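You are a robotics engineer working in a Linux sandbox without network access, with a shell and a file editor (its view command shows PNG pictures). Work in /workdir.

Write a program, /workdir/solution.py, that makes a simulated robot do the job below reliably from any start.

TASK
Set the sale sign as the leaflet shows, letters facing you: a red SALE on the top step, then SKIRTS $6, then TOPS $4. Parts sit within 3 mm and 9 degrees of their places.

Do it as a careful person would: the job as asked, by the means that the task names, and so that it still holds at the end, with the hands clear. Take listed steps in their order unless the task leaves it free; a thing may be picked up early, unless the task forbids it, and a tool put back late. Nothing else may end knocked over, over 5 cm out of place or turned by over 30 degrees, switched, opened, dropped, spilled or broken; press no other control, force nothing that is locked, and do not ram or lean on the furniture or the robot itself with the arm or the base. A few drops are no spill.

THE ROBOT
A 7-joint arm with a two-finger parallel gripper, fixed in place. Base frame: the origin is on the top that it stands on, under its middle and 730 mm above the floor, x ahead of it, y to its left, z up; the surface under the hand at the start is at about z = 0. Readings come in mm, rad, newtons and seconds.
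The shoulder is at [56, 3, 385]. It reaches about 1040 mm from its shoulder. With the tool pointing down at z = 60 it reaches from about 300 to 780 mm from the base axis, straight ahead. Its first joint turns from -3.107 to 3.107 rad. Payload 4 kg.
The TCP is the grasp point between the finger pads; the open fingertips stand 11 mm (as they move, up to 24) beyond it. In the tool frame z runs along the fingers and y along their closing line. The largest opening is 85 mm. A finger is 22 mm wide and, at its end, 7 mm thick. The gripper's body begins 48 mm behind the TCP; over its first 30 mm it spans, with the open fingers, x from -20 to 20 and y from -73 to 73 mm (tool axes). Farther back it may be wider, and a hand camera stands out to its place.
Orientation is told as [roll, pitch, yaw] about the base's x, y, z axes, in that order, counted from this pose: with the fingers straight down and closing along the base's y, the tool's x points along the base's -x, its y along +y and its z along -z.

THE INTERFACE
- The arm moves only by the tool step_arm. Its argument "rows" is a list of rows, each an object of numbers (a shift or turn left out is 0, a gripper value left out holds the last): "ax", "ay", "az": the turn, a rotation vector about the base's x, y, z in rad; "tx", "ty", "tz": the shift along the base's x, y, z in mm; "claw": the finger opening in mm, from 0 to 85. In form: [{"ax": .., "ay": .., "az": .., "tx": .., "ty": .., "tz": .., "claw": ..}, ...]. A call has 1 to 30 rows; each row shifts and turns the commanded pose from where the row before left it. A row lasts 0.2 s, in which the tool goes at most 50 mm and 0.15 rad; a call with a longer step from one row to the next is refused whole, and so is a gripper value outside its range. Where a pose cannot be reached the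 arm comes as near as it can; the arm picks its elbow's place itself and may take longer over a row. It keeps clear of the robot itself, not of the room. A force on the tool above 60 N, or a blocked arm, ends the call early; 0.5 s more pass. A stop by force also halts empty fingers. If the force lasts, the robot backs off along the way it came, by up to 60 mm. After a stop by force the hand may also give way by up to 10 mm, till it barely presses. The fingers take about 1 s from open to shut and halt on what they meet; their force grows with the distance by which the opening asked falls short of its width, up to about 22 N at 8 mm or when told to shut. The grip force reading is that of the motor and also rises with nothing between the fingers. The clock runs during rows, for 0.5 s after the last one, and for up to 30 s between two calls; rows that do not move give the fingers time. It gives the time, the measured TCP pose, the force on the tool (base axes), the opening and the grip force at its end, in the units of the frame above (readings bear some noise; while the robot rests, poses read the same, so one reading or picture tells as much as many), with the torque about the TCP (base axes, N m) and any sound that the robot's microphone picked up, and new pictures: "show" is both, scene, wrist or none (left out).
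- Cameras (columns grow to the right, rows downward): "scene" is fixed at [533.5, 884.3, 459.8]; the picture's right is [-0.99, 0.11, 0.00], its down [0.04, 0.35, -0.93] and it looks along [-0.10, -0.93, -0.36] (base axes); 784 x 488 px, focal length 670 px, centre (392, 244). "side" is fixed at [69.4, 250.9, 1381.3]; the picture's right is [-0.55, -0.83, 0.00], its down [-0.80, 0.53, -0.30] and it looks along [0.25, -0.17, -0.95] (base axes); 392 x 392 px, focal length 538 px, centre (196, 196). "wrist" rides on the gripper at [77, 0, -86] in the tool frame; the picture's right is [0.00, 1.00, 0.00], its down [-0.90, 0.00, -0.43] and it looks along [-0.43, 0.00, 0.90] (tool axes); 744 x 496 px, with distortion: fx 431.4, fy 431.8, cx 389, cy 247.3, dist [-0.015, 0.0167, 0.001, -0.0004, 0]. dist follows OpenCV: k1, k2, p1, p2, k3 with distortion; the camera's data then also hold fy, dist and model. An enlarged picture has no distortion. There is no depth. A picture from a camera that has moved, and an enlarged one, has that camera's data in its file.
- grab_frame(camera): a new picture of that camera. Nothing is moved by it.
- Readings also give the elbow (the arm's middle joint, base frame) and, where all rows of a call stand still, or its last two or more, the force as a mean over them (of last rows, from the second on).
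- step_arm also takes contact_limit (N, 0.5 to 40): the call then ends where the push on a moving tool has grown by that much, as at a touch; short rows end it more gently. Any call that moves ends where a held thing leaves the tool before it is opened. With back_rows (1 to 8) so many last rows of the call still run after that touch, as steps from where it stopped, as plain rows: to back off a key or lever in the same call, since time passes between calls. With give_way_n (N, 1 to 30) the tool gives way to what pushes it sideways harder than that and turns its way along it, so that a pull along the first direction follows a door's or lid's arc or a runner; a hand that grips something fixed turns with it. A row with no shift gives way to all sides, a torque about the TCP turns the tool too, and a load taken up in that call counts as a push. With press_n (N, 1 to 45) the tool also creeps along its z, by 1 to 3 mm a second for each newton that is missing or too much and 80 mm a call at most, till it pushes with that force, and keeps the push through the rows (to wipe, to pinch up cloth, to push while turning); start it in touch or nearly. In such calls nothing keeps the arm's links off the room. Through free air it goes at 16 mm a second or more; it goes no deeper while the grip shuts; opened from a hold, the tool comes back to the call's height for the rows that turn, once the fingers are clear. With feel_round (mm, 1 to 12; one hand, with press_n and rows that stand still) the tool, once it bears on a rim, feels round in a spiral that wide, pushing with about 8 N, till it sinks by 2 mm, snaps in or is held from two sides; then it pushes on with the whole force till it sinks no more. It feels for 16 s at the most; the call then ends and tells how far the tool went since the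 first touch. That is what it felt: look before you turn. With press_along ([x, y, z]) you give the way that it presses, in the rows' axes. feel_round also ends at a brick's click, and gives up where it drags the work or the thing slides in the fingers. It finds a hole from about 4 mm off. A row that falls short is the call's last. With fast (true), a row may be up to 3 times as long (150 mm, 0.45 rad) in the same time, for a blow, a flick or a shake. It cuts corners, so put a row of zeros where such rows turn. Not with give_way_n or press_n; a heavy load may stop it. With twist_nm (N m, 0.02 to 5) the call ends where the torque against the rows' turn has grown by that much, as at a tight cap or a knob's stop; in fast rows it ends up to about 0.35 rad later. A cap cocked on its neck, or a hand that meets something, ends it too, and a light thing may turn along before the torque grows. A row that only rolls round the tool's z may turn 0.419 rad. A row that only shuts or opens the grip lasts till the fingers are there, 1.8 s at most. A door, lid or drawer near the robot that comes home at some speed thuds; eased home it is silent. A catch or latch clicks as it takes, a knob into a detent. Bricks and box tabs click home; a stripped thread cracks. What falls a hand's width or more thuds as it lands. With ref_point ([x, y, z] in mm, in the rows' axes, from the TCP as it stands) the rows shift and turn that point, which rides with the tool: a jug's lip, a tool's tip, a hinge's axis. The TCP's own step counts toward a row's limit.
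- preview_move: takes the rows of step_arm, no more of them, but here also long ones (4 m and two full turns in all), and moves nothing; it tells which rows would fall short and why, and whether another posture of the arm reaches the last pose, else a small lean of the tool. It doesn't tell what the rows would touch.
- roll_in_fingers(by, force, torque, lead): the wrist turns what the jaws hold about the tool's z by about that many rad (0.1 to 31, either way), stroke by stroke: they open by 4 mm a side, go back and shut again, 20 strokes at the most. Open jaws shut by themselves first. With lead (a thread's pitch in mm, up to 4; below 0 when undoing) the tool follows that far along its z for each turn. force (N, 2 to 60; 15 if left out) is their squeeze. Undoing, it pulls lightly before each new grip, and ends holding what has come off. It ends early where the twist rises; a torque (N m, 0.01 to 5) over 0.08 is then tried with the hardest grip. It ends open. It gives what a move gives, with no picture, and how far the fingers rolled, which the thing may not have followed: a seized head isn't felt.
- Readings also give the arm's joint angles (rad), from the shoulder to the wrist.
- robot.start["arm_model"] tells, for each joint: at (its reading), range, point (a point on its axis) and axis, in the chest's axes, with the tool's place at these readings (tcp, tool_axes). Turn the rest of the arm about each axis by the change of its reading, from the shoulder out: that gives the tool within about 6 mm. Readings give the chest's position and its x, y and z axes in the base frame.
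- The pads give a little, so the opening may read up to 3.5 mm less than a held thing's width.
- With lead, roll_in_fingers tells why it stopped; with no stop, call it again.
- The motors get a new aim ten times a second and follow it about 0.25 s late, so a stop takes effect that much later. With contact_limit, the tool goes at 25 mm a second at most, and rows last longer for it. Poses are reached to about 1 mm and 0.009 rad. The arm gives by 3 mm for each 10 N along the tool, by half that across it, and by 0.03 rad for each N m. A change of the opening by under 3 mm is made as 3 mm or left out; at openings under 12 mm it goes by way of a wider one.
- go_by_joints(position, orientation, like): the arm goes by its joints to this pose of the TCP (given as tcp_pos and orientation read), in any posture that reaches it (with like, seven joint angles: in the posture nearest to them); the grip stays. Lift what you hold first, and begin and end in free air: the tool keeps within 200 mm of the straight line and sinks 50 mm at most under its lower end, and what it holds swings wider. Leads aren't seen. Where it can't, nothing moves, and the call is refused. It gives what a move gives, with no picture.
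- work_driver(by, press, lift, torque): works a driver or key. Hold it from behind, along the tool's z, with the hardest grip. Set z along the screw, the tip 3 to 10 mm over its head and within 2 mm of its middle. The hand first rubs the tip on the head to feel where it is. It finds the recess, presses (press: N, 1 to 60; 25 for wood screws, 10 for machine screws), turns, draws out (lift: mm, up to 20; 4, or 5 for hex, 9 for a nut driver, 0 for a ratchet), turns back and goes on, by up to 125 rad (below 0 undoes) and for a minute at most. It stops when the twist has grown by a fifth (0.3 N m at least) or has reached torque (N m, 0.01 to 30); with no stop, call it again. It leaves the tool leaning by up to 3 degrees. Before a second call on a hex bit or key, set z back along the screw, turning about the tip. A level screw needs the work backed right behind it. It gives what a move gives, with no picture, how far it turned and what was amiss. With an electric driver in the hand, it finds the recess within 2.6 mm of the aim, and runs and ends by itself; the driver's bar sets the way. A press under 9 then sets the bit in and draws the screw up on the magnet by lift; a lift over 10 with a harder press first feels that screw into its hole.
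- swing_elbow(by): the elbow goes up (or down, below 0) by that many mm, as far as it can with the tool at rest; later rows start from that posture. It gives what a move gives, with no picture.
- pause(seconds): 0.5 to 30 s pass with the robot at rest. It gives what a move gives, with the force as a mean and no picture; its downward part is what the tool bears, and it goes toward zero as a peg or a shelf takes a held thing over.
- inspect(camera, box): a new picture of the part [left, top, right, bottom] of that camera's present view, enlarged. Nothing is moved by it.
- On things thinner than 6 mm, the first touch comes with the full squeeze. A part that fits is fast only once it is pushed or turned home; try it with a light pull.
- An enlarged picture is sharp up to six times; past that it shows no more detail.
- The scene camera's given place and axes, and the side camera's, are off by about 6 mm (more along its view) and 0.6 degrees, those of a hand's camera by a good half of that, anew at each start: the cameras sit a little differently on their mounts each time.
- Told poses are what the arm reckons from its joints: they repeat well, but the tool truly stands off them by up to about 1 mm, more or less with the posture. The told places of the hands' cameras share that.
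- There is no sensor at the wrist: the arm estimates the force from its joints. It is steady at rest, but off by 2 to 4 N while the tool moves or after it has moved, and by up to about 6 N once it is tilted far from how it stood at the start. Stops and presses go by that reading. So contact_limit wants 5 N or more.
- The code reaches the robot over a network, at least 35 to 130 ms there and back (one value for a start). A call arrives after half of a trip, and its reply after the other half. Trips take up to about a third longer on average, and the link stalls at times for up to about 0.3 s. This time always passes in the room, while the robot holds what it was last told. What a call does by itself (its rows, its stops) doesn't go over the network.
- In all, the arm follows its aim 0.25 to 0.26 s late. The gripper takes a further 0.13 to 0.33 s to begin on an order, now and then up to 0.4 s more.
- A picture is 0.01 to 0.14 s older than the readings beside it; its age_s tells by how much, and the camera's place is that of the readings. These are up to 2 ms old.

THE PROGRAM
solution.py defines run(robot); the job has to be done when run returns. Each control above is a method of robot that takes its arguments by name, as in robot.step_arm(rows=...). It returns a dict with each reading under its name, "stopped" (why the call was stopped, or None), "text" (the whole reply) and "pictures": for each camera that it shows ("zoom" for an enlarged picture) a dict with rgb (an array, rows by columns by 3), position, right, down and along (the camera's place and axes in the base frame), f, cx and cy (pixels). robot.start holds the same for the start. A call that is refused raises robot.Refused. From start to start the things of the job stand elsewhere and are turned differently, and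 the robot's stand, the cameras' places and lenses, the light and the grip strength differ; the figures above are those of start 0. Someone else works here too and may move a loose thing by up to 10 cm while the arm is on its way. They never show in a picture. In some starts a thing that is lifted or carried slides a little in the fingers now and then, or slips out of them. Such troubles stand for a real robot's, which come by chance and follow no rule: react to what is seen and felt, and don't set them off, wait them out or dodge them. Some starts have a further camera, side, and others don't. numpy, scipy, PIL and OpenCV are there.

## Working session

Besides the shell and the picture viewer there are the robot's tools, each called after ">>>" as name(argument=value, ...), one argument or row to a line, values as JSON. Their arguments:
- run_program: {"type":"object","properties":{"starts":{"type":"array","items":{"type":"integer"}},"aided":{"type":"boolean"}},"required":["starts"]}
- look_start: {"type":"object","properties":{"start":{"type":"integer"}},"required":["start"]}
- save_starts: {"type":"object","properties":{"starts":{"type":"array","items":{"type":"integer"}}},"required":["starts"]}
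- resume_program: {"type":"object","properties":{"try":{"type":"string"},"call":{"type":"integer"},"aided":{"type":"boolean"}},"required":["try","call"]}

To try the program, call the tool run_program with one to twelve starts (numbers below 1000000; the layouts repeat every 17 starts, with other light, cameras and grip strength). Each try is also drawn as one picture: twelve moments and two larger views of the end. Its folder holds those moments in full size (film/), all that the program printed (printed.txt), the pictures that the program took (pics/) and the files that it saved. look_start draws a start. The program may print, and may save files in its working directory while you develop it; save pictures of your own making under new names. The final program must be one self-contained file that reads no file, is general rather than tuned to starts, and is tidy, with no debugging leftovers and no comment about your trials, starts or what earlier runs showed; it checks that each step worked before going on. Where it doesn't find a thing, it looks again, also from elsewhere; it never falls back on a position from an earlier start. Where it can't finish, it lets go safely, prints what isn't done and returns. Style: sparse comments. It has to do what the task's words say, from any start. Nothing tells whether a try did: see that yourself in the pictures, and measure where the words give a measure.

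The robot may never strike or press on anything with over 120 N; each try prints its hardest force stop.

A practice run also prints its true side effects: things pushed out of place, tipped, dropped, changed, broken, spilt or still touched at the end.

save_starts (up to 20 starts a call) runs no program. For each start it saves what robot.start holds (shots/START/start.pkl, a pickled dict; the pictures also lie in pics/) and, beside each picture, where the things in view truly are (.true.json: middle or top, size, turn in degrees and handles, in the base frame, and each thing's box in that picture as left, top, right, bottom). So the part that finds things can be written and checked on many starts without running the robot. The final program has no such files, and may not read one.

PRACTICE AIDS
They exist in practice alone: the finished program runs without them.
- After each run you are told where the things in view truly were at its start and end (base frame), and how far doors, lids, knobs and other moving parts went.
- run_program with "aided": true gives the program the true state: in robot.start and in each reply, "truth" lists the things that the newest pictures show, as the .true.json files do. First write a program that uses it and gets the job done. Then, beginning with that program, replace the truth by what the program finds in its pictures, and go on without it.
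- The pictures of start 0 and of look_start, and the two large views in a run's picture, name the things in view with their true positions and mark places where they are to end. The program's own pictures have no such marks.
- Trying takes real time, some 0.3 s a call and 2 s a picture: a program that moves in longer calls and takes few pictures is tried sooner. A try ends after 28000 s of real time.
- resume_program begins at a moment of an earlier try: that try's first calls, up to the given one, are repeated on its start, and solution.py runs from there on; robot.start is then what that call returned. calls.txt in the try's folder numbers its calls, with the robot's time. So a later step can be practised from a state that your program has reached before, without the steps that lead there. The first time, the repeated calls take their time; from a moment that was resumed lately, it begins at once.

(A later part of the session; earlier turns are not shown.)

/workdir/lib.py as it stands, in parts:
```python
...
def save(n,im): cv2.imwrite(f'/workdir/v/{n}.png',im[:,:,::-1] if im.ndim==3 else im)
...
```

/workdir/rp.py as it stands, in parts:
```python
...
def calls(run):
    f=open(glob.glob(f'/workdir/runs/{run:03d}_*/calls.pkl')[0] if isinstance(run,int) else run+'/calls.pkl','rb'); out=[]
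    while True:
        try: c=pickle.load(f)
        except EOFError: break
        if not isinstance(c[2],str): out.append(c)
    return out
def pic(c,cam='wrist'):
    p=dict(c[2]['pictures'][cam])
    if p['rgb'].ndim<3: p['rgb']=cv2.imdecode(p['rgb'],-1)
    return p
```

```bash
cd /workdir && cat src/g_job.py; cat src/y_drop.py src/z_debug.py
```

```text
class Job:
    def __init__(self, robot):
        self.robot, self.hand = robot, Hand(robot)
        self.block, self.racks = sign_block(), [tile_rack("left rack"), tile_rack("right rack")]
        self.load = self.held = self.style = None
        self.way_out, self.barred = [], set()

    def survey(self):
        """Rough places from the fixed camera. The racks flank the block and give the bench its frame."""
        view = View(self.robot.start["pictures"]["scene"])
        found = self.block.patches(view, (0, 0), 850, 1) + self.racks[0].patches(view, (0, 0), 850, 2)
        if min(mark for mark, _ in found) < 0.33:
            raise Trouble("block or racks not found")
        found[1:] = sorted(found[1:], key=lambda f: -np.cross(found[0][1][:3, 3], f[1][:3, 3])[2])
        row = found[2][1][:3, 3] - found[1][1][:3, 3]
        for holder, (_, T) in zip([self.block, *self.racks], found):
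            holder.pose = pose(T[:3, 3], rz(np.arctan2(row[1], row[0])))
            holder.pose = level(holder.search(view, T[:3, 3], 30, holder is not self.block)[0])
        left, right = (rack.pose[:3, 3] for rack in self.racks)
        self.hand.arm.bench = pose((left + right) / 2, rz(np.arctan2(*(right - left)[1::-1])))

    def calibrate(self):
        view = self.hand.look()
        self.hand.offset, share = camera_offset(view, self.hand.tool, self.hand.opening)
        say("offset", self.hand.offset, share)

    def locate(self, holder, known=True, facing=False, first=0):
        """Finds a holder with the hand camera, from the front if asked; gives the picture and the pose in it."""
        for seed in range(first, first + 5):
            view = self.hand.vantage(holder.corners(), seed, -holder.pose[:3, 1] if facing else None)
            T, share = holder.search(view, holder.pose[:3, 3], 140, known)
            say("locate", holder.name, inv(holder.pose) @ T, share)
            if share > 0.35:
                holder.pose = level(T)
                if share > 0.55 and view.frames(view.pixels(holder.corners())).mean() > 0.7:
                    return view, T
        raise Trouble(f"the {holder.name} is not found")

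    def read_rack(self, rack):
        for attempt in range(6):
            view, T = self.locate(rack, attempt > 0, True, attempt)
            for k in range(12):
                if rack.tiles[k] == UNREAD:
                    tile, mark = read_face(view, T @ rack.seat(k))
                    say("  read", k, tile, mark, rack.shows(view, T, k, True), rack.shows(view, T, k, False))
                    if mark > 0.72:
                        rack.tiles[k] = tile
                    elif rack.shows(view, T, k, False) > 0.3 + rack.shows(view, T, k, True):
                        rack.tiles[k] = None
            if UNREAD not in rack.tiles:
                return
            if all(tile in (None, UNREAD) for tile in rack.tiles):
                rack.pose, rack.tiles = rack.pose @ pose(R=rz(np.pi)), rack.tiles[::-1]

    def track(self, holder, k, view, near=False):
        """The seat of slot k as this picture shows it."""
        T, share = holder.settle(view, holder.pose, 0 if near else 4, 0.012)
        say("  track", holder.name, inv(holder.pose) @ T, share, near, getattr(holder, "dbg", 0))
        if share < (0.35 if near else 0.5):
            raise Setback(f"the {holder.name} is not where it was")
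        seat = pose((T @ holder.seat(k))[:3, 3], level(T)[:3, :3])
        holder.pose = level(seat @ inv(holder.seat(k)))
        return seat

    def rooms(self, holder, k):
        tools = holder.pose @ holder.seat(k) @ np.array([grasp(*g) for g in GRASPS])
        barred = [(holder.name, k, g) in self.barred for g in GRASPS]
        return np.where(barred, -FAR, approaches(self.hand.arm, tools)[2])

    def choose(self, *rooms):
        """The best grasp that has room at all of the slots, and its cost."""
        lean, side = np.array(GRASPS).T
        room = np.min(rooms, 0)
        cost = 0.3 * np.abs(lean) + 4 * (lean * side < 0) + (side < 0) - np.minimum(room, 18) + FAR * (room < 6)
        return GRASPS[cost.argmin()], cost.min()

    def free_slots(self):
        return [(rack, j) for rack in self.racks for j in range(12) if not rack.tiles[j]]

    def take(self, k):
        """Picks up a tile for slot k with a grasp that reaches it, or else a slot where it can be gripped anew."""
        there = self.rooms(self.block, k)
        sources = [(rack, j, self.rooms(rack, j)) for rack in self.racks for j in range(12) if rack.tiles[j] == SIGN[k][:2]]
        if not sources:
            raise Trouble("no such tile in the racks")
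        moves = [(*self.choose(here, there), rack, j) for rack, j, here in sources]
        if min(move[1] for move in moves) > FAR / 2:
            for between in [self.rooms(*slot) for slot in self.free_slots()]:
                for rack, j, here in sources:
                    g, cost = self.choose(here, between)
                    moves.append((g, cost + self.choose(between, there)[1], rack, j))
        g, cost, rack, j = min(moves, key=lambda move: move[1])
        if cost > FAR / 2:
            raise Trouble("the tile is out of reach")
        say("TAKE", rack.tiles[j], rack.name, j, "for", k, g, cost)
        self.pick(rack, j, g)

    def bring(self, k):
        """Stands the held tile in slot k or, if this grasp does not reach that, in a rack on the way."""
        there, g = self.rooms(self.block, k), GRASPS.index(self.style)
        if there[g] > 0 and self.load == SIGN[k][:2]:
            return self.place(self.block, k)
        slots = [(self.rooms(*slot), slot) for slot in self.free_slots()]
        slots = [(self.choose(room, there)[1] - min(room[g], 18), slot) for room, slot in slots if room[g] > 0]
        if not slots:
            raise Trouble("no slot in reach for the tile")
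        self.place(*min(slots, key=lambda s: s[0])[1])

    def arrive(self, holder, k, g):
        """Goes to the gate over a slot; gives the seat as seen from there."""
        for _ in range(4):
            gate, q, room = (x[0] for x in approaches(self.hand.arm, (holder.pose @ holder.seat(k) @ grasp(*g))[None]))
            if room < 0 or not self.hand.travel(q):
                self.barred.add((holder.name, k, g))
                raise Blocked("the slot is out of reach")
            view = self.hand.look()
            if self.load:
                self.gauge(view)
            try:
                seat = self.track(holder, k, view)
            except Setback:
                self.locate(holder)
                continue
            lift = shifted(seat @ grasp(*g), UP * LIFT)
            if not self.hand.reaches([lift, seat @ grasp(*g)]):
                self.barred.add((holder.name, k, g))
                raise Setback("the slot is out of reach")
            self.way_out = [lift, gate]
            return seat
        raise Trouble(f"the {holder.name} does not stay put")

    def rise(self, **options):
        """Straight up out of the tiles, then back to the gate."""
        if self.way_out:
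            (lift, gate), self.way_out = self.way_out, []
            self.hand.glide(shifted(self.hand.aim, UP * max(lift[2, 3] - self.hand.aim[2, 3], 0)), gate, **options)

    def pick(self, holder, k, g):
        hand = self.hand
        tool = self.arrive(holder, k, g) @ grasp(*g)
        hand.glide(shifted(tool, UP * LIFT), shifted(tool, UP * 36), claw=AJAR, show="wrist")
        seat = self.track(holder, k, hand.look(), True)
        tool = seat @ grasp(*g)
        if not hand.glide(shifted(tool, UP * 30), tool, contact_limit=12, show="wrist"):
            raise Setback("the fingers met something")
        hand.look()
        self.held = inv(hand.tool) @ seat
        say("  at grasp", inv(tool) @ hand.tool)
        self.held = pose(self.held[:3, 3] * (1, 0, 1), grasp(*g)[:3, :3].T)
        hand.grip(0)
        say("  grip", hand.opening, hand.reply["gripper_force"])
        if not 4 < hand.opening < 11:
            hand.grip(AJAR)
            raise Setback("the fingers missed the tile")
        self.load, self.style, holder.tiles[k] = holder.tiles[k], g, None
        tile = self.gauge(hand.look(), False)
        self.held = inv(hand.tool) @ tile
        hand.glide(shifted(hand.aim, UP * 14), step=7)
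        self.rise()

    def gauge(self, view, loose=True):
        """Where the held tile truly is, for it may have slid down; it then hides a part of the view."""
        T = self.hand.tool @ self.held
        edges, slide = held_edges(view, T), 0
        if loose:
            slides = np.arange(-3, 12, 0.25)
            poses = T @ pose(-slides[:, None] * UP)
            marks = [comb(view, edges[k:k + 3], poses, 1.2) for k in (0, 3, 6)]
            slide = slides[np.argmax(np.dot((0.6, 2, 1), marks) + 0.3 * (np.abs(slides) < 0.9))]
            if abs(slide) > 1:
                self.held = self.held @ pose(-slide * UP)
                T = self.hand.tool @ self.held
        F, good = fit(view, edges, T, (1.5, 0.5, 0.4, 0.002, 0.015 if loose else 0.004, 0.002), (5, 3, 2))
        say("  gauge", slide, inv(T) @ F, good[:9].astype(int), good.mean(), self.hand.opening)
        view.hand.append((F, *TILE_BOX))
        return F

    def offset(self, holder, k):
        """From the held tile's foot to its seat."""
        view = self.hand.look()
        tile = self.gauge(view)
        seat = self.track(holder, k, view, True)
        say("  tile", inv(seat) @ tile)
        return seat[:3, 3] - tile[:3, 3]

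    def place(self, holder, k):
        hand = self.hand
        seat = self.arrive(holder, k, self.style)
        say("PLACE", self.load, holder.name, k)
        goal = seat @ grasp(*self.style)
        goal = shifted(goal, seat[:3, 3] - (goal @ self.held)[:3, 3])
        hand.glide(shifted(goal, UP * LIFT), shifted(goal, UP * 17), show="wrist")
        for n in range(16):
            dither = 0.3 * n ** 0.5 * np.array([1.6 * np.sin(2.4 * n), np.cos(2.4 * n), 0])
            goal = pose(self.offset(holder, k) + hand.tool[:3, 3] + seat[:3, :3] @ dither, goal[:3, :3])
            free = hand.glide(shifted(goal, UP * 14), shifted(goal, UP * 0.8), step=2.5, contact_limit=7, show="wrist")
            say("  insert", free, seat[:3, :3].T @ (hand.tool[:3, 3] - goal[:3, 3]), hand.reply["wrist_force"])
            if self.offset(holder, k)[2] > -5.5:
                break
            hand.glide(shifted(hand.aim, UP * (goal[2, 3] + 17 - hand.aim[2, 3])), show="wrist")
        else:
            raise Setback("the tile does not go in")
        hand.grip(AJAR)
        holder.tiles[k], self.load = self.load, None
        self.rise(show="wrist")
        view = hand.look()
        T, share = holder.settle(view, holder.pose, 0, 0)
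        say("  check", share, holder.shows(view, T, k, True), holder.shows(view, T, k, False))

    def fill(self, k):
        for _ in range(12):
            if self.block.tiles[k] == SIGN[k][:2]:
                return
            try:
                self.bring(k) if self.load else self.take(k)
            except Slipped:
                say("SLIPPED", self.load, self.hand.tool)
                at = self.hand.tool[:3, 3] * (1, 1, 0)
                self.rise()
                self.load = None
                self.hand.grip(AJAR)
                for seed, front in enumerate((None, self.hand.arm.bench[:3, 0], -self.hand.arm.bench[:3, 0])):
                    try:
                        self.hand.vantage(at + grid([-90, 90], [-90, 90], [10]), seed, front)
                    except Setback:
                        say("no view")
                return
            except Setback as setback:
                say("SETBACK", setback)
                self.rise()
        raise Trouble("too many setbacks")

    def proofread(self):
        view, T = self.locate(self.block, True, True)
        for k in range(len(SIGN)):
            say("  proof", SIGN[k][:2], *read_face(view, T @ self.block.seat(k)))

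    def work(self):
        self.survey()
        self.calibrate()
        self.hand.grip(AJAR)
        for rack in self.racks:
            self.read_rack(rack)
        self.locate(self.block, False)
        for k in range(len(SIGN)):
            self.fill(k)
        self.proofread()


def run(robot):
    try:
        Job(watch(robot)).work()
    except (Trouble, Setback) as trouble:
        print("not done:", trouble)


RNG = np.random.default_rng(int(abs(hash(str(np.random.rand()))) % 1e6))
plain_bring = Job.bring


def dropping_bring(self, k):
    if RNG.random() < DROP and self.__dict__.setdefault("drops", {}).get(k, 0) < 1:
        self.drops[k] = 1
        hand = self.hand
        gate, q, room = (x[0] for x in approaches(hand.arm, (self.block.pose @ self.block.seat(k) @ grasp(*self.style))[None]))
        t = np.clip(RNG.uniform(-0.3, 1.15), 0, 1)
        v = unit(gate[:3, 3] - hand.tool[:3, 3]) * (1, 1, 0) * RNG.uniform(0, 20) * (0 < t < 1)
        if room > 0 and t > 0:
            hand.travel(hand.q + t * (q - hand.q))
        if t == 0:
            hand.glide(shifted(hand.aim, UP * -RNG.uniform(0, 60)))
        hand.holding = False
        rows = [dict(tx=v[0], ty=v[1], claw=20) for _ in range(4)]
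        hand.note(self.robot.step_arm(rows=rows)); hand.aim = hand.tool
        hand.glide(shifted(hand.aim, UP * max(0, CARRY - hand.aim[2, 3])))
        say("DROPPED", self.load, k, round(t, 2), hand.tool[:3, 3])
        pickle.dump((LOG["n"], self.load, hand.tool, hand.offset, hand.arm.bench, [(h.pose, h.tiles) for h in (self.block, *self.racks)]), open("drop%d.pkl" % k, "wb"))
        raise Slipped("dropped")
    return plain_bring(self, k)


Job.bring = dropping_bring


import pickle, time
np.set_printoptions(precision=2, suppress=True, linewidth=200)
LAYOUT=[['wC','y$','wR','wS','wK','y5','wN','y6','wI','wS','wT',None],['wO','rS','y4','wT','y$','rA','rL','wS','y3','rE','wP',None]]
LOG = {"n": 0, "t": 0, "f": None}


def say(*a):
    out = []
    for x in a:
        if isinstance(x, np.ndarray) and x.shape == (4, 4):
            out.append("[%.2f %.2f %.2f | %.1f %.1f %.1f]" % (*x[:3, 3], *np.degrees(rotvec(x[:3, :3]))))
        elif isinstance(x, (float, np.floating)):
            out.append("%.2f" % x)
        else:
            out.append(str(x))
    if LOG["f"] is None:
        LOG["f"] = open("log.txt", "w")
    LOG["f"].write("%d %.0fs %s\n" % (LOG["n"], LOG["t"], " ".join(out))); LOG["f"].flush()


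class watch:
    def __init__(self, robot):
        self.r, self.start, self.Refused = robot, robot.start, robot.Refused
        self.f = open("calls.pkl", "wb")
        pickle.dump(("start", {}, robot.start), self.f)

    def __getattr__(self, name):
        def call(**k):
            try:
                r = getattr(self.r, name)(**k)
            except self.Refused as e:
                say("REFUSED", name, e); pickle.dump((name, k, str(e)), self.f); raise
            LOG["n"] += 1; LOG["t"] = r.get("time", LOG["t"])
            q = dict(r); q["pictures"] = {c: dict(p, rgb=cv2.imencode(".png", p["rgb"])[1]) for c, p in (r.get("pictures") or {}).items()}
            pickle.dump((name, k, q), self.f); self.f.flush()
            if r.get("stopped"): say("STOP", name, r["stopped"], r.get("wrist_force"))
            if name == "preview_move" and "every row is in reach" not in r["text"].lower(): say("PREVIEW", r["text"])
            if "sound" in r["text"].lower() or "heard" in r["text"].lower(): say("TEXT", r["text"][-300:].replace("\n", " | "))
            if "elbow" in r and r["elbow"][2] > 590: say("elbow", r["elbow"][2])
            return r
        return call
```

```bash
cd /workdir && cat lib.py dev.py rp.py sm.sh ed.py t33.py; ls runs | tr '\n' ' '
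```

```text
import json,glob,pickle,numpy as np,cv2
def load(i):
    return pickle.load(open(f'/workdir/shots/{i}/start.pkl','rb'))
def truth(i):
    th={}
    for f in sorted(glob.glob(f'/workdir/shots/{i}/pics/*.true.json')):
        for t in json.load(open(f))['things']:
            th[(t['name'],tuple(t['centre']))]=t
    return list(th.values())
def proj(c,P):
    P=np.asarray(P,float); d=P-np.asarray(c['position'])
    z=d@np.asarray(c['along']); x=d@np.asarray(c['right'])/z; y=d@np.asarray(c['down'])/z
    if c.get('dist') is not None:
        k1,k2,p1,p2,k3=c['dist']; r=x*x+y*y; g=1+k1*r+k2*r*r+k3*r**3
        x,y=x*g+2*p1*x*y+p2*(r+2*x*x), y*g+p1*(r+2*y*y)+2*p2*x*y
    return np.stack([c['f']*x+c['cx'],c.get('fy',c['f'])*y+c['cy']],-1)
def ray(c,uv):
    uv=np.asarray(uv,float)
    x=(uv[...,0]-c['cx'])/c['f']; y=(uv[...,1]-c['cy'])/c.get('fy',c['f'])
    return x[...,None]*np.asarray(c['right'])+y[...,None]*np.asarray(c['down'])+np.asarray(c['along'])
def onz(c,uv,z):
    r=ray(c,uv); p=np.asarray(c['position']); return p+r*((z-p[2])/r[...,2])[...,None]
def Rz(a): return np.array([[np.cos(a),-np.sin(a),0],[np.sin(a),np.cos(a),0],[0,0,1]])
def rect(c,o,yaw,z,xr,yr,s):
    xs=np.arange(xr[0],xr[1],1/s); ys=np.arange(yr[1],yr[0],-1/s)
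    X,Y=np.meshgrid(xs,ys); P=np.stack([X,Y,0*X+z],-1)@Rz(yaw).T+np.array([o[0],o[1],0])
    uv=proj(c,P).astype(np.float32)
    return cv2.remap(c['rgb'],uv[...,0],uv[...,1],cv2.INTER_CUBIC)
def save(n,im): cv2.imwrite(f'/workdir/v/{n}.png',im[:,:,::-1] if im.ndim==3 else im)
def tframe(i):
    T=truth(i); P=np.array([t['centre'] for t in T[1:]])
    ym=np.mean([t['yaw'] for t in T[1:]]); yaw=np.radians(-90 if ym>-110 else -135)
    Q=P@Rz(yaw); m=Q[:,0].mean(); o=(Q[Q[:,0]<m].mean(0)+Q[Q[:,0]>m].mean(0))/2
    o=np.array([np.round((o[0]+4)/50)*50-4,np.round((o[1]-35)/50)*50+35,0])
    return Rz(yaw)@o,yaw
GRID=[(1,1,0),(1,1,1),(1,2,1),(1,1,2),(0,1,2),(0,0,1),(0,0,2),(0,2,0),(1,3,0),(0,3,0),(1,0,1),(0,3,1),(0,2,2),(1,0,0),(1,2,2)]
LAYOUT=[['wC','y$','wR','wS','wK','y5','wN','y6','wI','wS','wT',None],['wO','rS','y4','wT','y$','rA','rL','wS','y3','rE','wP',None]]
def P4(p,yaw):
    T=np.eye(4); T[:3,:3]=Rz(yaw); T[:2,3]=p[:2]; return T
def true_poses(T):
    out=[P4(T[0]['centre'],np.radians(T[0]['yaw']))]
    for r in (0,1):
        A=np.array([[43*(g[1]-1.5),58*(g[2]-1)] for g in GRID if g[0]==r]); B=np.array([t['centre'][:2] for t,g in zip(T[1:],GRID) if g[0]==r])
        a=A-A.mean(0); b=B-B.mean(0); yaw=np.arctan2((a[:,0]*b[:,1]-a[:,1]*b[:,0]).sum(),(a*b).sum())
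        out.append(P4(B.mean(0)-Rz(yaw)[:2,:2]@A.mean(0),yaw))
    return out
def tp(i): return true_poses(json.load(open(f'/workdir/shots/{i}/pics/000_scene.true.json'))['things'])
import glob,os
from lib import *
for f in sorted(glob.glob('/workdir/src/[a-h]_*.py')): exec(compile(open(f).read(),f,'exec'))
np.set_printoptions(precision=2,suppress=True,linewidth=200)
def toolof(r): return pose(r['tcp_pos'],Rotation.from_euler('xyz',r['orientation']).as_matrix()@DOWNWARD)
def draw(view,edges,ok=None,s=2,g=.7,im=None):
    if im is None: im=np.ascontiguousarray((255*(np.clip(cv2.resize(view.rgb,None,fx=s,fy=s,interpolation=cv2.INTER_CUBIC),0,255)/255)**g).astype(np.uint8))
    a,b,n=across(view,edges)
    for k in range(len(a)):
        cv2.line(im,tuple(((a[k]+.5)*s*16-8).clip(-1e6,1e6).astype(int).tolist()),tuple(((b[k]+.5)*s*16-8).clip(-1e6,1e6).astype(int).tolist()),(0,255,0) if ok is None or ok[k] else (255,0,255),1,cv2.LINE_AA,4)
    return im
MOUNT=pose((77,0,-86.3),Rotation.from_matrix(np.array([(0,1,0),(-.9028,0,-.43),(-.43,0,.9028)]).T).as_matrix())
def wview(p,w,off=None):
    v=View(p); T=v.pose@inv(MOUNT)
    if off is None: off=camera_offset(v,T,w)[0]
    return View(p,T[:3,:3]@off,hand_boxes(T,w)),T,off
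def say(*a): pass
from dev import *
def calls(run):
    f=open(glob.glob(f'/workdir/runs/{run:03d}_*/calls.pkl')[0] if isinstance(run,int) else run+'/calls.pkl','rb'); out=[]
    while True:
        try: c=pickle.load(f)
        except EOFError: break
        if not isinstance(c[2],str): out.append(c)
    return out
def pic(c,cam='wrist'):
    p=dict(c[2]['pictures'][cam])
    if p['rgb'].ndim<3: p['rgb']=cv2.imdecode(p['rgb'],-1)
    return p
for d in "$@"; do for f in runs/${d}_*/log.txt; do echo "== $f  inserts $(grep -c insert $f) places $(grep -c PLACE $f)"; grep -E "SLIPPED|SETBACK|STOP go|STOP.*blocked|STOP.*above|REFUSED|PREVIEW|TEXT|NOTE" $f | cut -c1-190 | head -${N:-14}; tail -1 $f | cut -c1-150; done; done
def sub(f,a,b,n=1):
    f='/workdir/src/'+f; s=open(f).read(); assert s.count(a)>=1,(f,a); open(f,'w').write(s.replace(a,b) if n==0 else s.replace(a,b,n))
def between(f,a,b,new):
    f='/workdir/src/'+f; s=open(f).read(); i=s.index(a); j=s.index(b,i) if b else len(s); open(f,'w').write(s[:i]+new+s[j:])
from rp import *
D=[]; ims=[]
for run in sorted(glob.glob('runs/015_*')):
    C=calls(run)
    for f in sorted(glob.glob(run+'/drop*.pkl'),key=lambda f:int(f.split('drop')[1][:-4])):
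        n,load,tool,off,bench,hs=pickle.load(open(f,'rb'))
        ns=[m for m in range(n+1,min(n+25,len(C))) if C[m][0]=='grab_frame'][:3]
        odd=lambda c:[t for t in c[2].get('truth',[]) if 'tile' in t['name'] and (t['tilt']>8 or abs(t['centre'][2]-27)%20 not in (0,1,19))]
        before=[t for m in range(max(0,n-60),n-2) for t in odd(C[m]) ]
        new=[t for m in ns for t in odd(C[m]) if not any(np.linalg.norm(np.subtract(t['centre'],b['centre']))<3 for b in before)]
        new.sort(key=lambda t:np.linalg.norm(np.subtract(t['centre'],tool[:3,3])[:2]))
        D.append(dict(run=run,n=n,load=load,tool=tool,off=off,bench=bench,hs=hs,pics=[pic(C[m]) for m in ns],truth=new[0] if new else None))
        t=D[-1]['truth']; c=np.array(t['centre']) if t else tool[:3,3]*(1,1,0)+(0,0,30)
        p=D[-1]['pics'][0]; uv=proj(p,c); s=0.8 if t else 0.5
        im=cv2.warpAffine(p['rgb'],np.array([[s,0,80-s*uv[0]],[0,s,80-s*uv[1]]]),(160,160))
        cv2.putText(im,'%d %s%s %s'%(len(D)-1,load[0][0],load[1],'%d/%d'%(t['tilt'],np.linalg.norm((c-tool[:3,3])[:2])) if t else '?'),(2,14),0,.5,(0,255,0),1)
        ims.append(im)
pickle.dump(D,open('drops.pkl','wb'))
while len(ims)%8: ims.append(ims[0]*0)
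save('a',np.vstack([np.hstack(ims[k:k+8]) for k in range(0,len(ims),8)]))
002_start1 003_start5 004_start5 005_start0 006_start0 007_start0 008_start0 009_start5 010_start0 010_start1 010_start2 010_start3 011_start17 011_start18 011_start21 011_start22 011_start23 011_start24 011_start25 011_start26 011_start27 011_start28 011_start29 011_start30 012_start21 013_start26 014_start26 015_start42 015_start43 015_start53 015_start55 015_start61 015_start63 
```

View /workdir/start0/pics/000_scene.png

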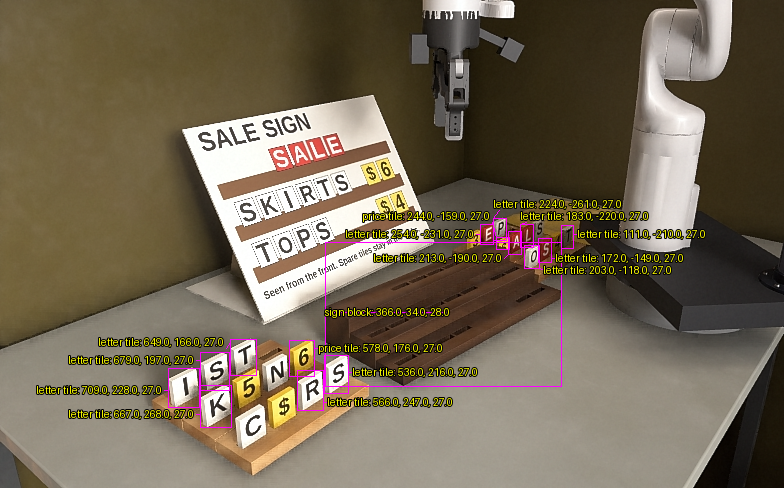

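```bash
cd /workdir && grep -n -B8 -A6 "SLIPPED" runs/015_start61/log.txt | grep -B9 -A6 -m3 "SLIPPED" | cut -c1-200 | head -70; echo; grep -n -m1 -B10 -A5 "left the tool" runs/010_start2/log.txt | cut -c1-200; python t33.py
```

```text
42-22 53s TAKE ('red', 'S') right rack 1 for 0 (-40, 1) -2.00
43-25 59s   track right rack [-4.09 1.11 -1.03 | -0.1 0.5 -0.0] 0.98 False [(13, 13), (15, 15)]
44-27 61s   track right rack [-0.37 -0.22 -0.92 | -0.0 0.5 0.1] 0.97 True [(8, 8), (15, 15)]
45-28 63s   at grasp [0.35 0.65 0.55 | 0.0 0.2 0.2]
46-29 64s   grip 7.90 37.20
47-30 64s   gauge 0 [-0.15 0.19 0.00 | -0.0 -0.0 -0.0] [0 0 0 0 0 1 0 0 0] 0.41 7.90
48-34 70s TEXT rip_width: 19.6 | gripper_force: 0.0 | joint angles: [0.812, 1.208, 1.335, 2.405, -0.747, 0.777, -1.269] | elbow: [340.0, 280.1, 529.0] | joints allow a turn about the tool's z of: [2.6
49-35 70s DROPPED ('red', 'S') 0 0.00 [ 210.5 -144.6  165.8]
50:35 70s SLIPPED ('red', 'S') [210.50 -144.60 165.80 | 54.1 -131.0 20.0]
51-45 92s TAKE ('red', 'A') right rack 5 for 1 (16, 1) -13.20
52-47 97s   track right rack [-0.02 -0.84 -0.29 | -0.1 0.3 -0.1] 0.92 False [(16, 16), (11, 12)]
53-49 99s   track right rack [0.57 -0.21 -0.32 | 0.1 0.3 0.0] 0.91 True [(14, 18), (2, 2)]
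54-50 101s   at grasp [-0.37 0.08 0.15 | -0.0 0.1 -0.1]
55-51 102s   grip 7.90 36.50
56-52 102s   gauge 0 [-0.41 -0.18 0.08 | 0.0 0.0 0.0] [0 1 0 1 1 1 1 1 1] 0.62 7.90
--
68-62 117s TAKE ('red', 'L') right rack 6 for 2 (8, 1) -15.60
69-65 123s   track right rack [-0.81 0.34 -0.39 | -0.2 0.4 -0.0] 0.97 False [(22, 22), (21, 21)]
70-67 124s   track right rack [0.42 -0.20 0.08 | -0.1 0.2 0.0] 0.90 True [(16, 16), (17, 17)]
71-68 126s   at grasp [-0.63 0.42 0.37 | 0.0 0.2 -0.0]
72-69 128s   grip 7.90 36.40
73-70 128s   gauge 0 [0.44 -0.03 0.07 | 0.0 0.0 -0.0] [0 0 0 1 1 1 1 1 1] 0.59 7.90
74-73 133s STOP go_by_joints the held thing left the tool; the commanded pose is now the measured one [-0.5, 0.1, -0.6]
75-73 133s TEXT e: 29.7 | joint angles: [0.0, 1.239, 1.752, 2.377, -1.187, 1.51, -0.028] | elbow: [459.9, -13.1, 516.0] | chest position: [-0.1, -0.0, 384.8] | chest axes: [[1.0, 0.0001, 0.0], [-0.000
76:73 133s SLIPPED ('red', 'L') [242.20 -211.00 164.40 | -63.2 165.8 3.9]
77-82 153s TAKE ('red', 'E') right rack 9 for 3 (0, 1) -18.00
78-84 157s   track right rack [-0.49 -0.05 -0.41 | -0.2 0.3 -0.0] 0.96 False [(19, 19), (10, 10)]
79-86 158s   track right rack [0.65 0.07 -0.64 | -0.2 0.2 0.1] 0.88 True [(8, 8), (0, 0)]
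80-87 160s   at grasp [-0.57 -0.17 -0.36 | -0.0 0.0 -0.0]
81-88 162s   grip 7.90 36.90
82-89 162s   gauge 0 [-0.02 -0.15 0.02 | 0.0 0.0 0.0] [0 0 0 1 1 1 0 0 0] 0.28 7.90
--
93-99 175s   check 0.74 1.00 0.50
94-99 175s TAKE ('white', 'S') left rack 3 for 4 (0, 1) -18.00
95-101 179s   track left rack [0.53 0.85 -0.71 | -0.1 0.3 -0.1] 0.98 False [(13, 13), (17, 17)]
96-103 181s   track left rack [-0.23 -0.01 0.23 | 0.1 0.1 0.0] 0.97 True [(6, 6), (17, 17)]
97-104 183s   at grasp [-0.38 -0.10 0.70 | -0.2 0.1 -0.0]
98-105 184s   grip 7.90 36.70
99-106 184s   gauge 0 [1.15 -0.12 -0.04 | 0.0 0.0 -0.0] [0 0 0 1 1 1 0 0 0] 0.56 7.90
100-111 190s DROPPED ('white', 'S') 4 0.00 [545.  234.5 165.7]
101:111 190s SLIPPED ('white', 'S') [545.00 234.50 165.70 | -61.5 169.1 0.3]
102-119 204s TAKE ('white', 'K') left rack 4 for 5 (0, 1) -18.00
103-122 211s   track left rack [-0.10 -0.73 -1.48 | -0.2 0.4 0.0] 0.98 False [(14, 14), (12, 12)]
104-124 212s   track left rack [0.71 -0.01 -1.14 | -0.1 0.2 -0.0] 0.92 True [(14, 14), (5, 5)]
105-125 214s   at grasp [-0.10 0.36 0.09 | -0.1 0.1 0.0]
106-126 216s   grip 7.90 36.40
107-127 216s   gauge 0 [0.72 -0.08 0.02 | 0.0 0.1 -0.0] [0 0 0 1 1 1 1 1 1] 0.59 7.90

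130-101 160s   track block [0.16 -0.01 -0.39 | 0.2 0.0 -0.0] 0.80
131-101 160s   tile [-0.72 -0.34 9.06 | -0.1 -0.3 -0.2]
132-103 164s   insert True [0.7  0.3  0.79] [0.6, 0.0, 1.9]
133-103 164s   gauge [0.09 -0.08 0.00 | -0.0 0.1 -0.0] [0 0 0 1 1 1 1 1 1] 0.72 8.10
134-105 166s   check 0.82 1.00 0.50
135-105 166s TAKE ('white', 'I') left rack 8 for 6 (0, 1) -18.00
136-107 170s   track left rack [-0.46 0.21 -1.49 | 0.1 0.1 -0.0] 0.98
137-109 171s   track left rack [0.35 -0.50 -0.92 | -0.1 0.1 0.1] 0.89
138-110 173s   at grasp [0.43 -0.07 0.39 | 0.0 0.1 0.2]
139-111 175s   grip 8.10 35.20
140:113 178s STOP step_arm stopped in row 4: the held thing left the tool; the commanded pose is now the measured one [-0.3, 0.1, -0.5]
```

View /workdir/v/a.png

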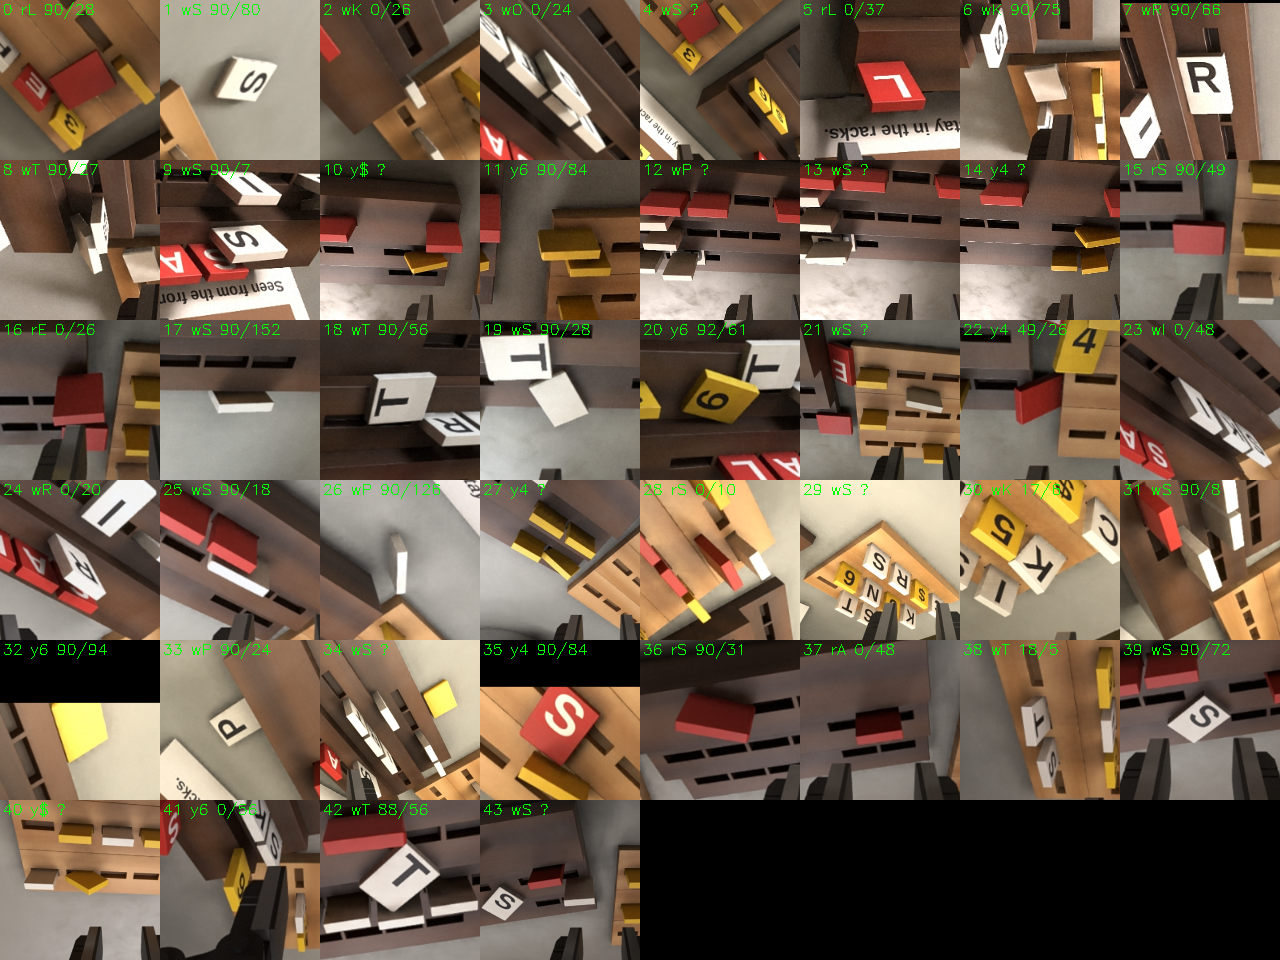

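```bash
cd /workdir && cat > t34.py <<'E'
from rp import *
C=calls('runs/015_start61')
for n in range(69,76):
    print(n,C[n][0],{k:(v if k!='rows' else len(v)) for k,v in C[n][1].items()},C[n][2]['time'],C[n][2]['tcp_pos'],C[n][2]['grip_width'],C[n][2]['stopped'],C[n][2].get('sound'))
print(C[73][2]['text'])
ns=[m for m in range(73,90) if C[m][0]=='grab_frame'][:3]
ims=[pic(C[m])['rgb'] for m in ns]
C2=calls('runs/010_start2')
for n in range(110,min(len(C2),120)):
    print(n,C2[n][0],C2[n][2]['time'],C2[n][2]['tcp_pos'],C2[n][2]['grip_width'],C2[n][2]['stopped'], list((C2[n][2].get('pictures') or {}).keys()))
print(C2[113][2]['text'])
save('a',np.vstack([np.hstack(ims[:2]),np.hstack([ims[2],ims[2]*0])]))
E
python t34.py; ls runs/010_start2 runs/010_start2/film
```

```text
69 step_arm {'rows': 1} 127.8 [182.3, -219.6, 50.0] 7.9 None None
runs/010_start2:
calls.pkl
calls.txt
film
film.png
log.txt
pics
printed.txt
solution.py

runs/010_start2/film:
00_0s.png
01_18s.png
02_38s.png
03_50s.png
04_63s.png
05_76s.png
06_93s.png
07_107s.png
08_123s.png
09_139s.png
10_165s.png
11_178s.pngTraceback (most recent call last):
  File "/workdir/t34.py", line 4, in <module>
    print(n,C[n][0],{k:(v if k!='rows' else len(v)) for k,v in C[n][1].items()},C[n][2]['time'],C[n][2]['tcp_pos'],C[n][2]['grip_width'],C[n][2]['stopped'],C[n][2].get('sound'))
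                                                                                ~~~~~~~^^^^^^^^
KeyError: 'time'
```

View /workdir/v/a.png

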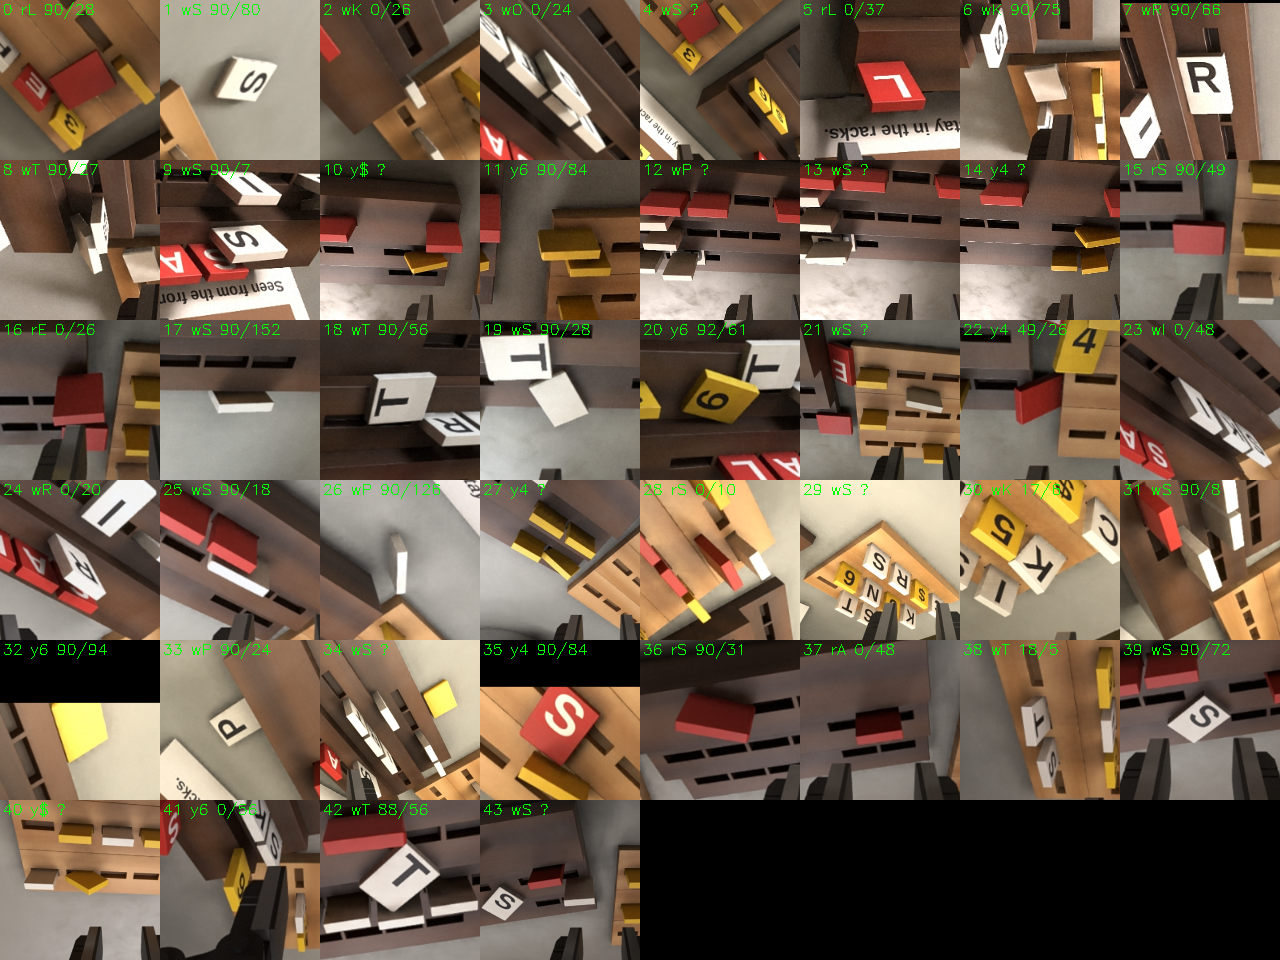

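```bash
cd /workdir && sed -i "s/C\[n\]\[2\]\['time'\],C\[n\]\[2\]\['tcp_pos'\],C\[n\]\[2\]\['grip_width'\],C\[n\]\[2\]\['stopped'\],C\[n\]\[2\].get('sound')/[C[n][2].get(x) for x in ('time','tcp_pos','grip_width','stopped')]/; s/C2\[n\]\[2\]\['time'\],C2\[n\]\[2\]\['tcp_pos'\],C2\[n\]\[2\]\['grip_width'\],C2\[n\]\[2\]\['stopped'\]/[C2[n][2].get(x) for x in ('time','tcp_pos','grip_width','stopped')]/" t34.py && python t34.py | cut -c1-600
```

```text
69 step_arm {'rows': 1} [127.8, [182.3, -219.6, 50.0], 7.9, None]
70 grab_frame {'camera': 'wrist'} [None, None, None, None]
71 step_arm {'rows': 3} [129.1, [182.2, -219.4, 64.0], 7.9, None]
72 step_arm {'rows': 4} [130.5, [181.6, -219.7, 165.0], 7.9, None]
73 go_by_joints {'position': [292.33767826241444, -192.892305584675, 164.8937531148881], 'orientation': [-0.0001380214558964199, 9.356746403499372e-05, 0.6897208935140589], 'like': [0.21422396583519532, 1.2756410240034253, 1.7658156240824714, 2.3323268470198504, -1.2247018761533752, 1.5042184001616015, -0.3161592091227632]} [132.7, [242.2, -211.0, 164.4], 0.0, 'the held thing left the tool; the commanded pose is now the measured one']
74 step_arm {'rows': 1} [134.1, [241.8, -211.6, 164.4], 23.9, None]
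75 go_by_joints {'position': [259.7328428949004, -233.08489530389198, 176.31180163747328], 'orientation': [0.09908867291796031, -0.05937717334849357, 1.9456869772278116], 'like': [0.09546617801704835, 1.2792446982434273, 1.7584034236632993, 2.2213307831513522, -1.120869029677334, 1.4928217261567958, 0.949310697648455]} [137.7, [260.0, -232.9, 176.7], 23.9, None]
time: 132.7
tcp_pos: [242.2, -211.0, 164.4]
orientation: [0.026, -0.056, 0.728]
wrist_force: [-0.5, 0.1, -0.6]
wrist_torque: [0.01, -0.2, 0.01]
grip_width: 0.0
gripper_force: 29.7
joint angles: [0.0, 1.239, 1.752, 2.377, -1.187, 1.51, -0.028]
elbow: [459.9, -13.1, 516.0]
chest position: [-0.1, -0.0, 384.8]
chest axes: [[1.0, 0.0001, 0.0], [-0.0001, 1.0, 0.0], [0.0, 0.0, 1.0]]
heard: thud
stopped: the held thing left the tool; the commanded pose is now the measured one
110 step_arm [173.4, [388.1, 527.7, 48.6], 23.5, None] ['wrist']
111 step_arm [175.0, [388.1, 527.7, 48.7], 8.1, None] []
112 step_arm [176.2, [387.8, 528.5, 63.2], 8.1, None] []
113 step_arm [177.7, [388.6, 527.6, 165.2], 0.0, 'stopped in row 4: the held thing left the tool; the commanded pose is now the measured one'] ['wrist']
time: 177.7
tcp_pos: [388.6, 527.6, 165.2]
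orientation: [0.0, 0.002, 1.62]
wrist_force: [-0.3, 0.1, -0.5]
wrist_torque: [-0.12, 0.04, 0.16]
grip_width: 0.0
gripper_force: 27.8
joint angles: [1.47, 1.215, 1.216, 1.131, -1.093, 1.426, -1.962]
elbow: [108.9, 392.9, 526.0]
joints allow a turn about the tool's z of: [1.047, -5.934]
chest position: [0.0, -0.0, 384.9]
chest axes: [[1.0, 0.0, 0.0], [0.0, 1.0, 0.0], [0.0, 0.0, 1.0]]
stopped in row 4: the held thing left the tool; the commanded pose is now the measured one
```

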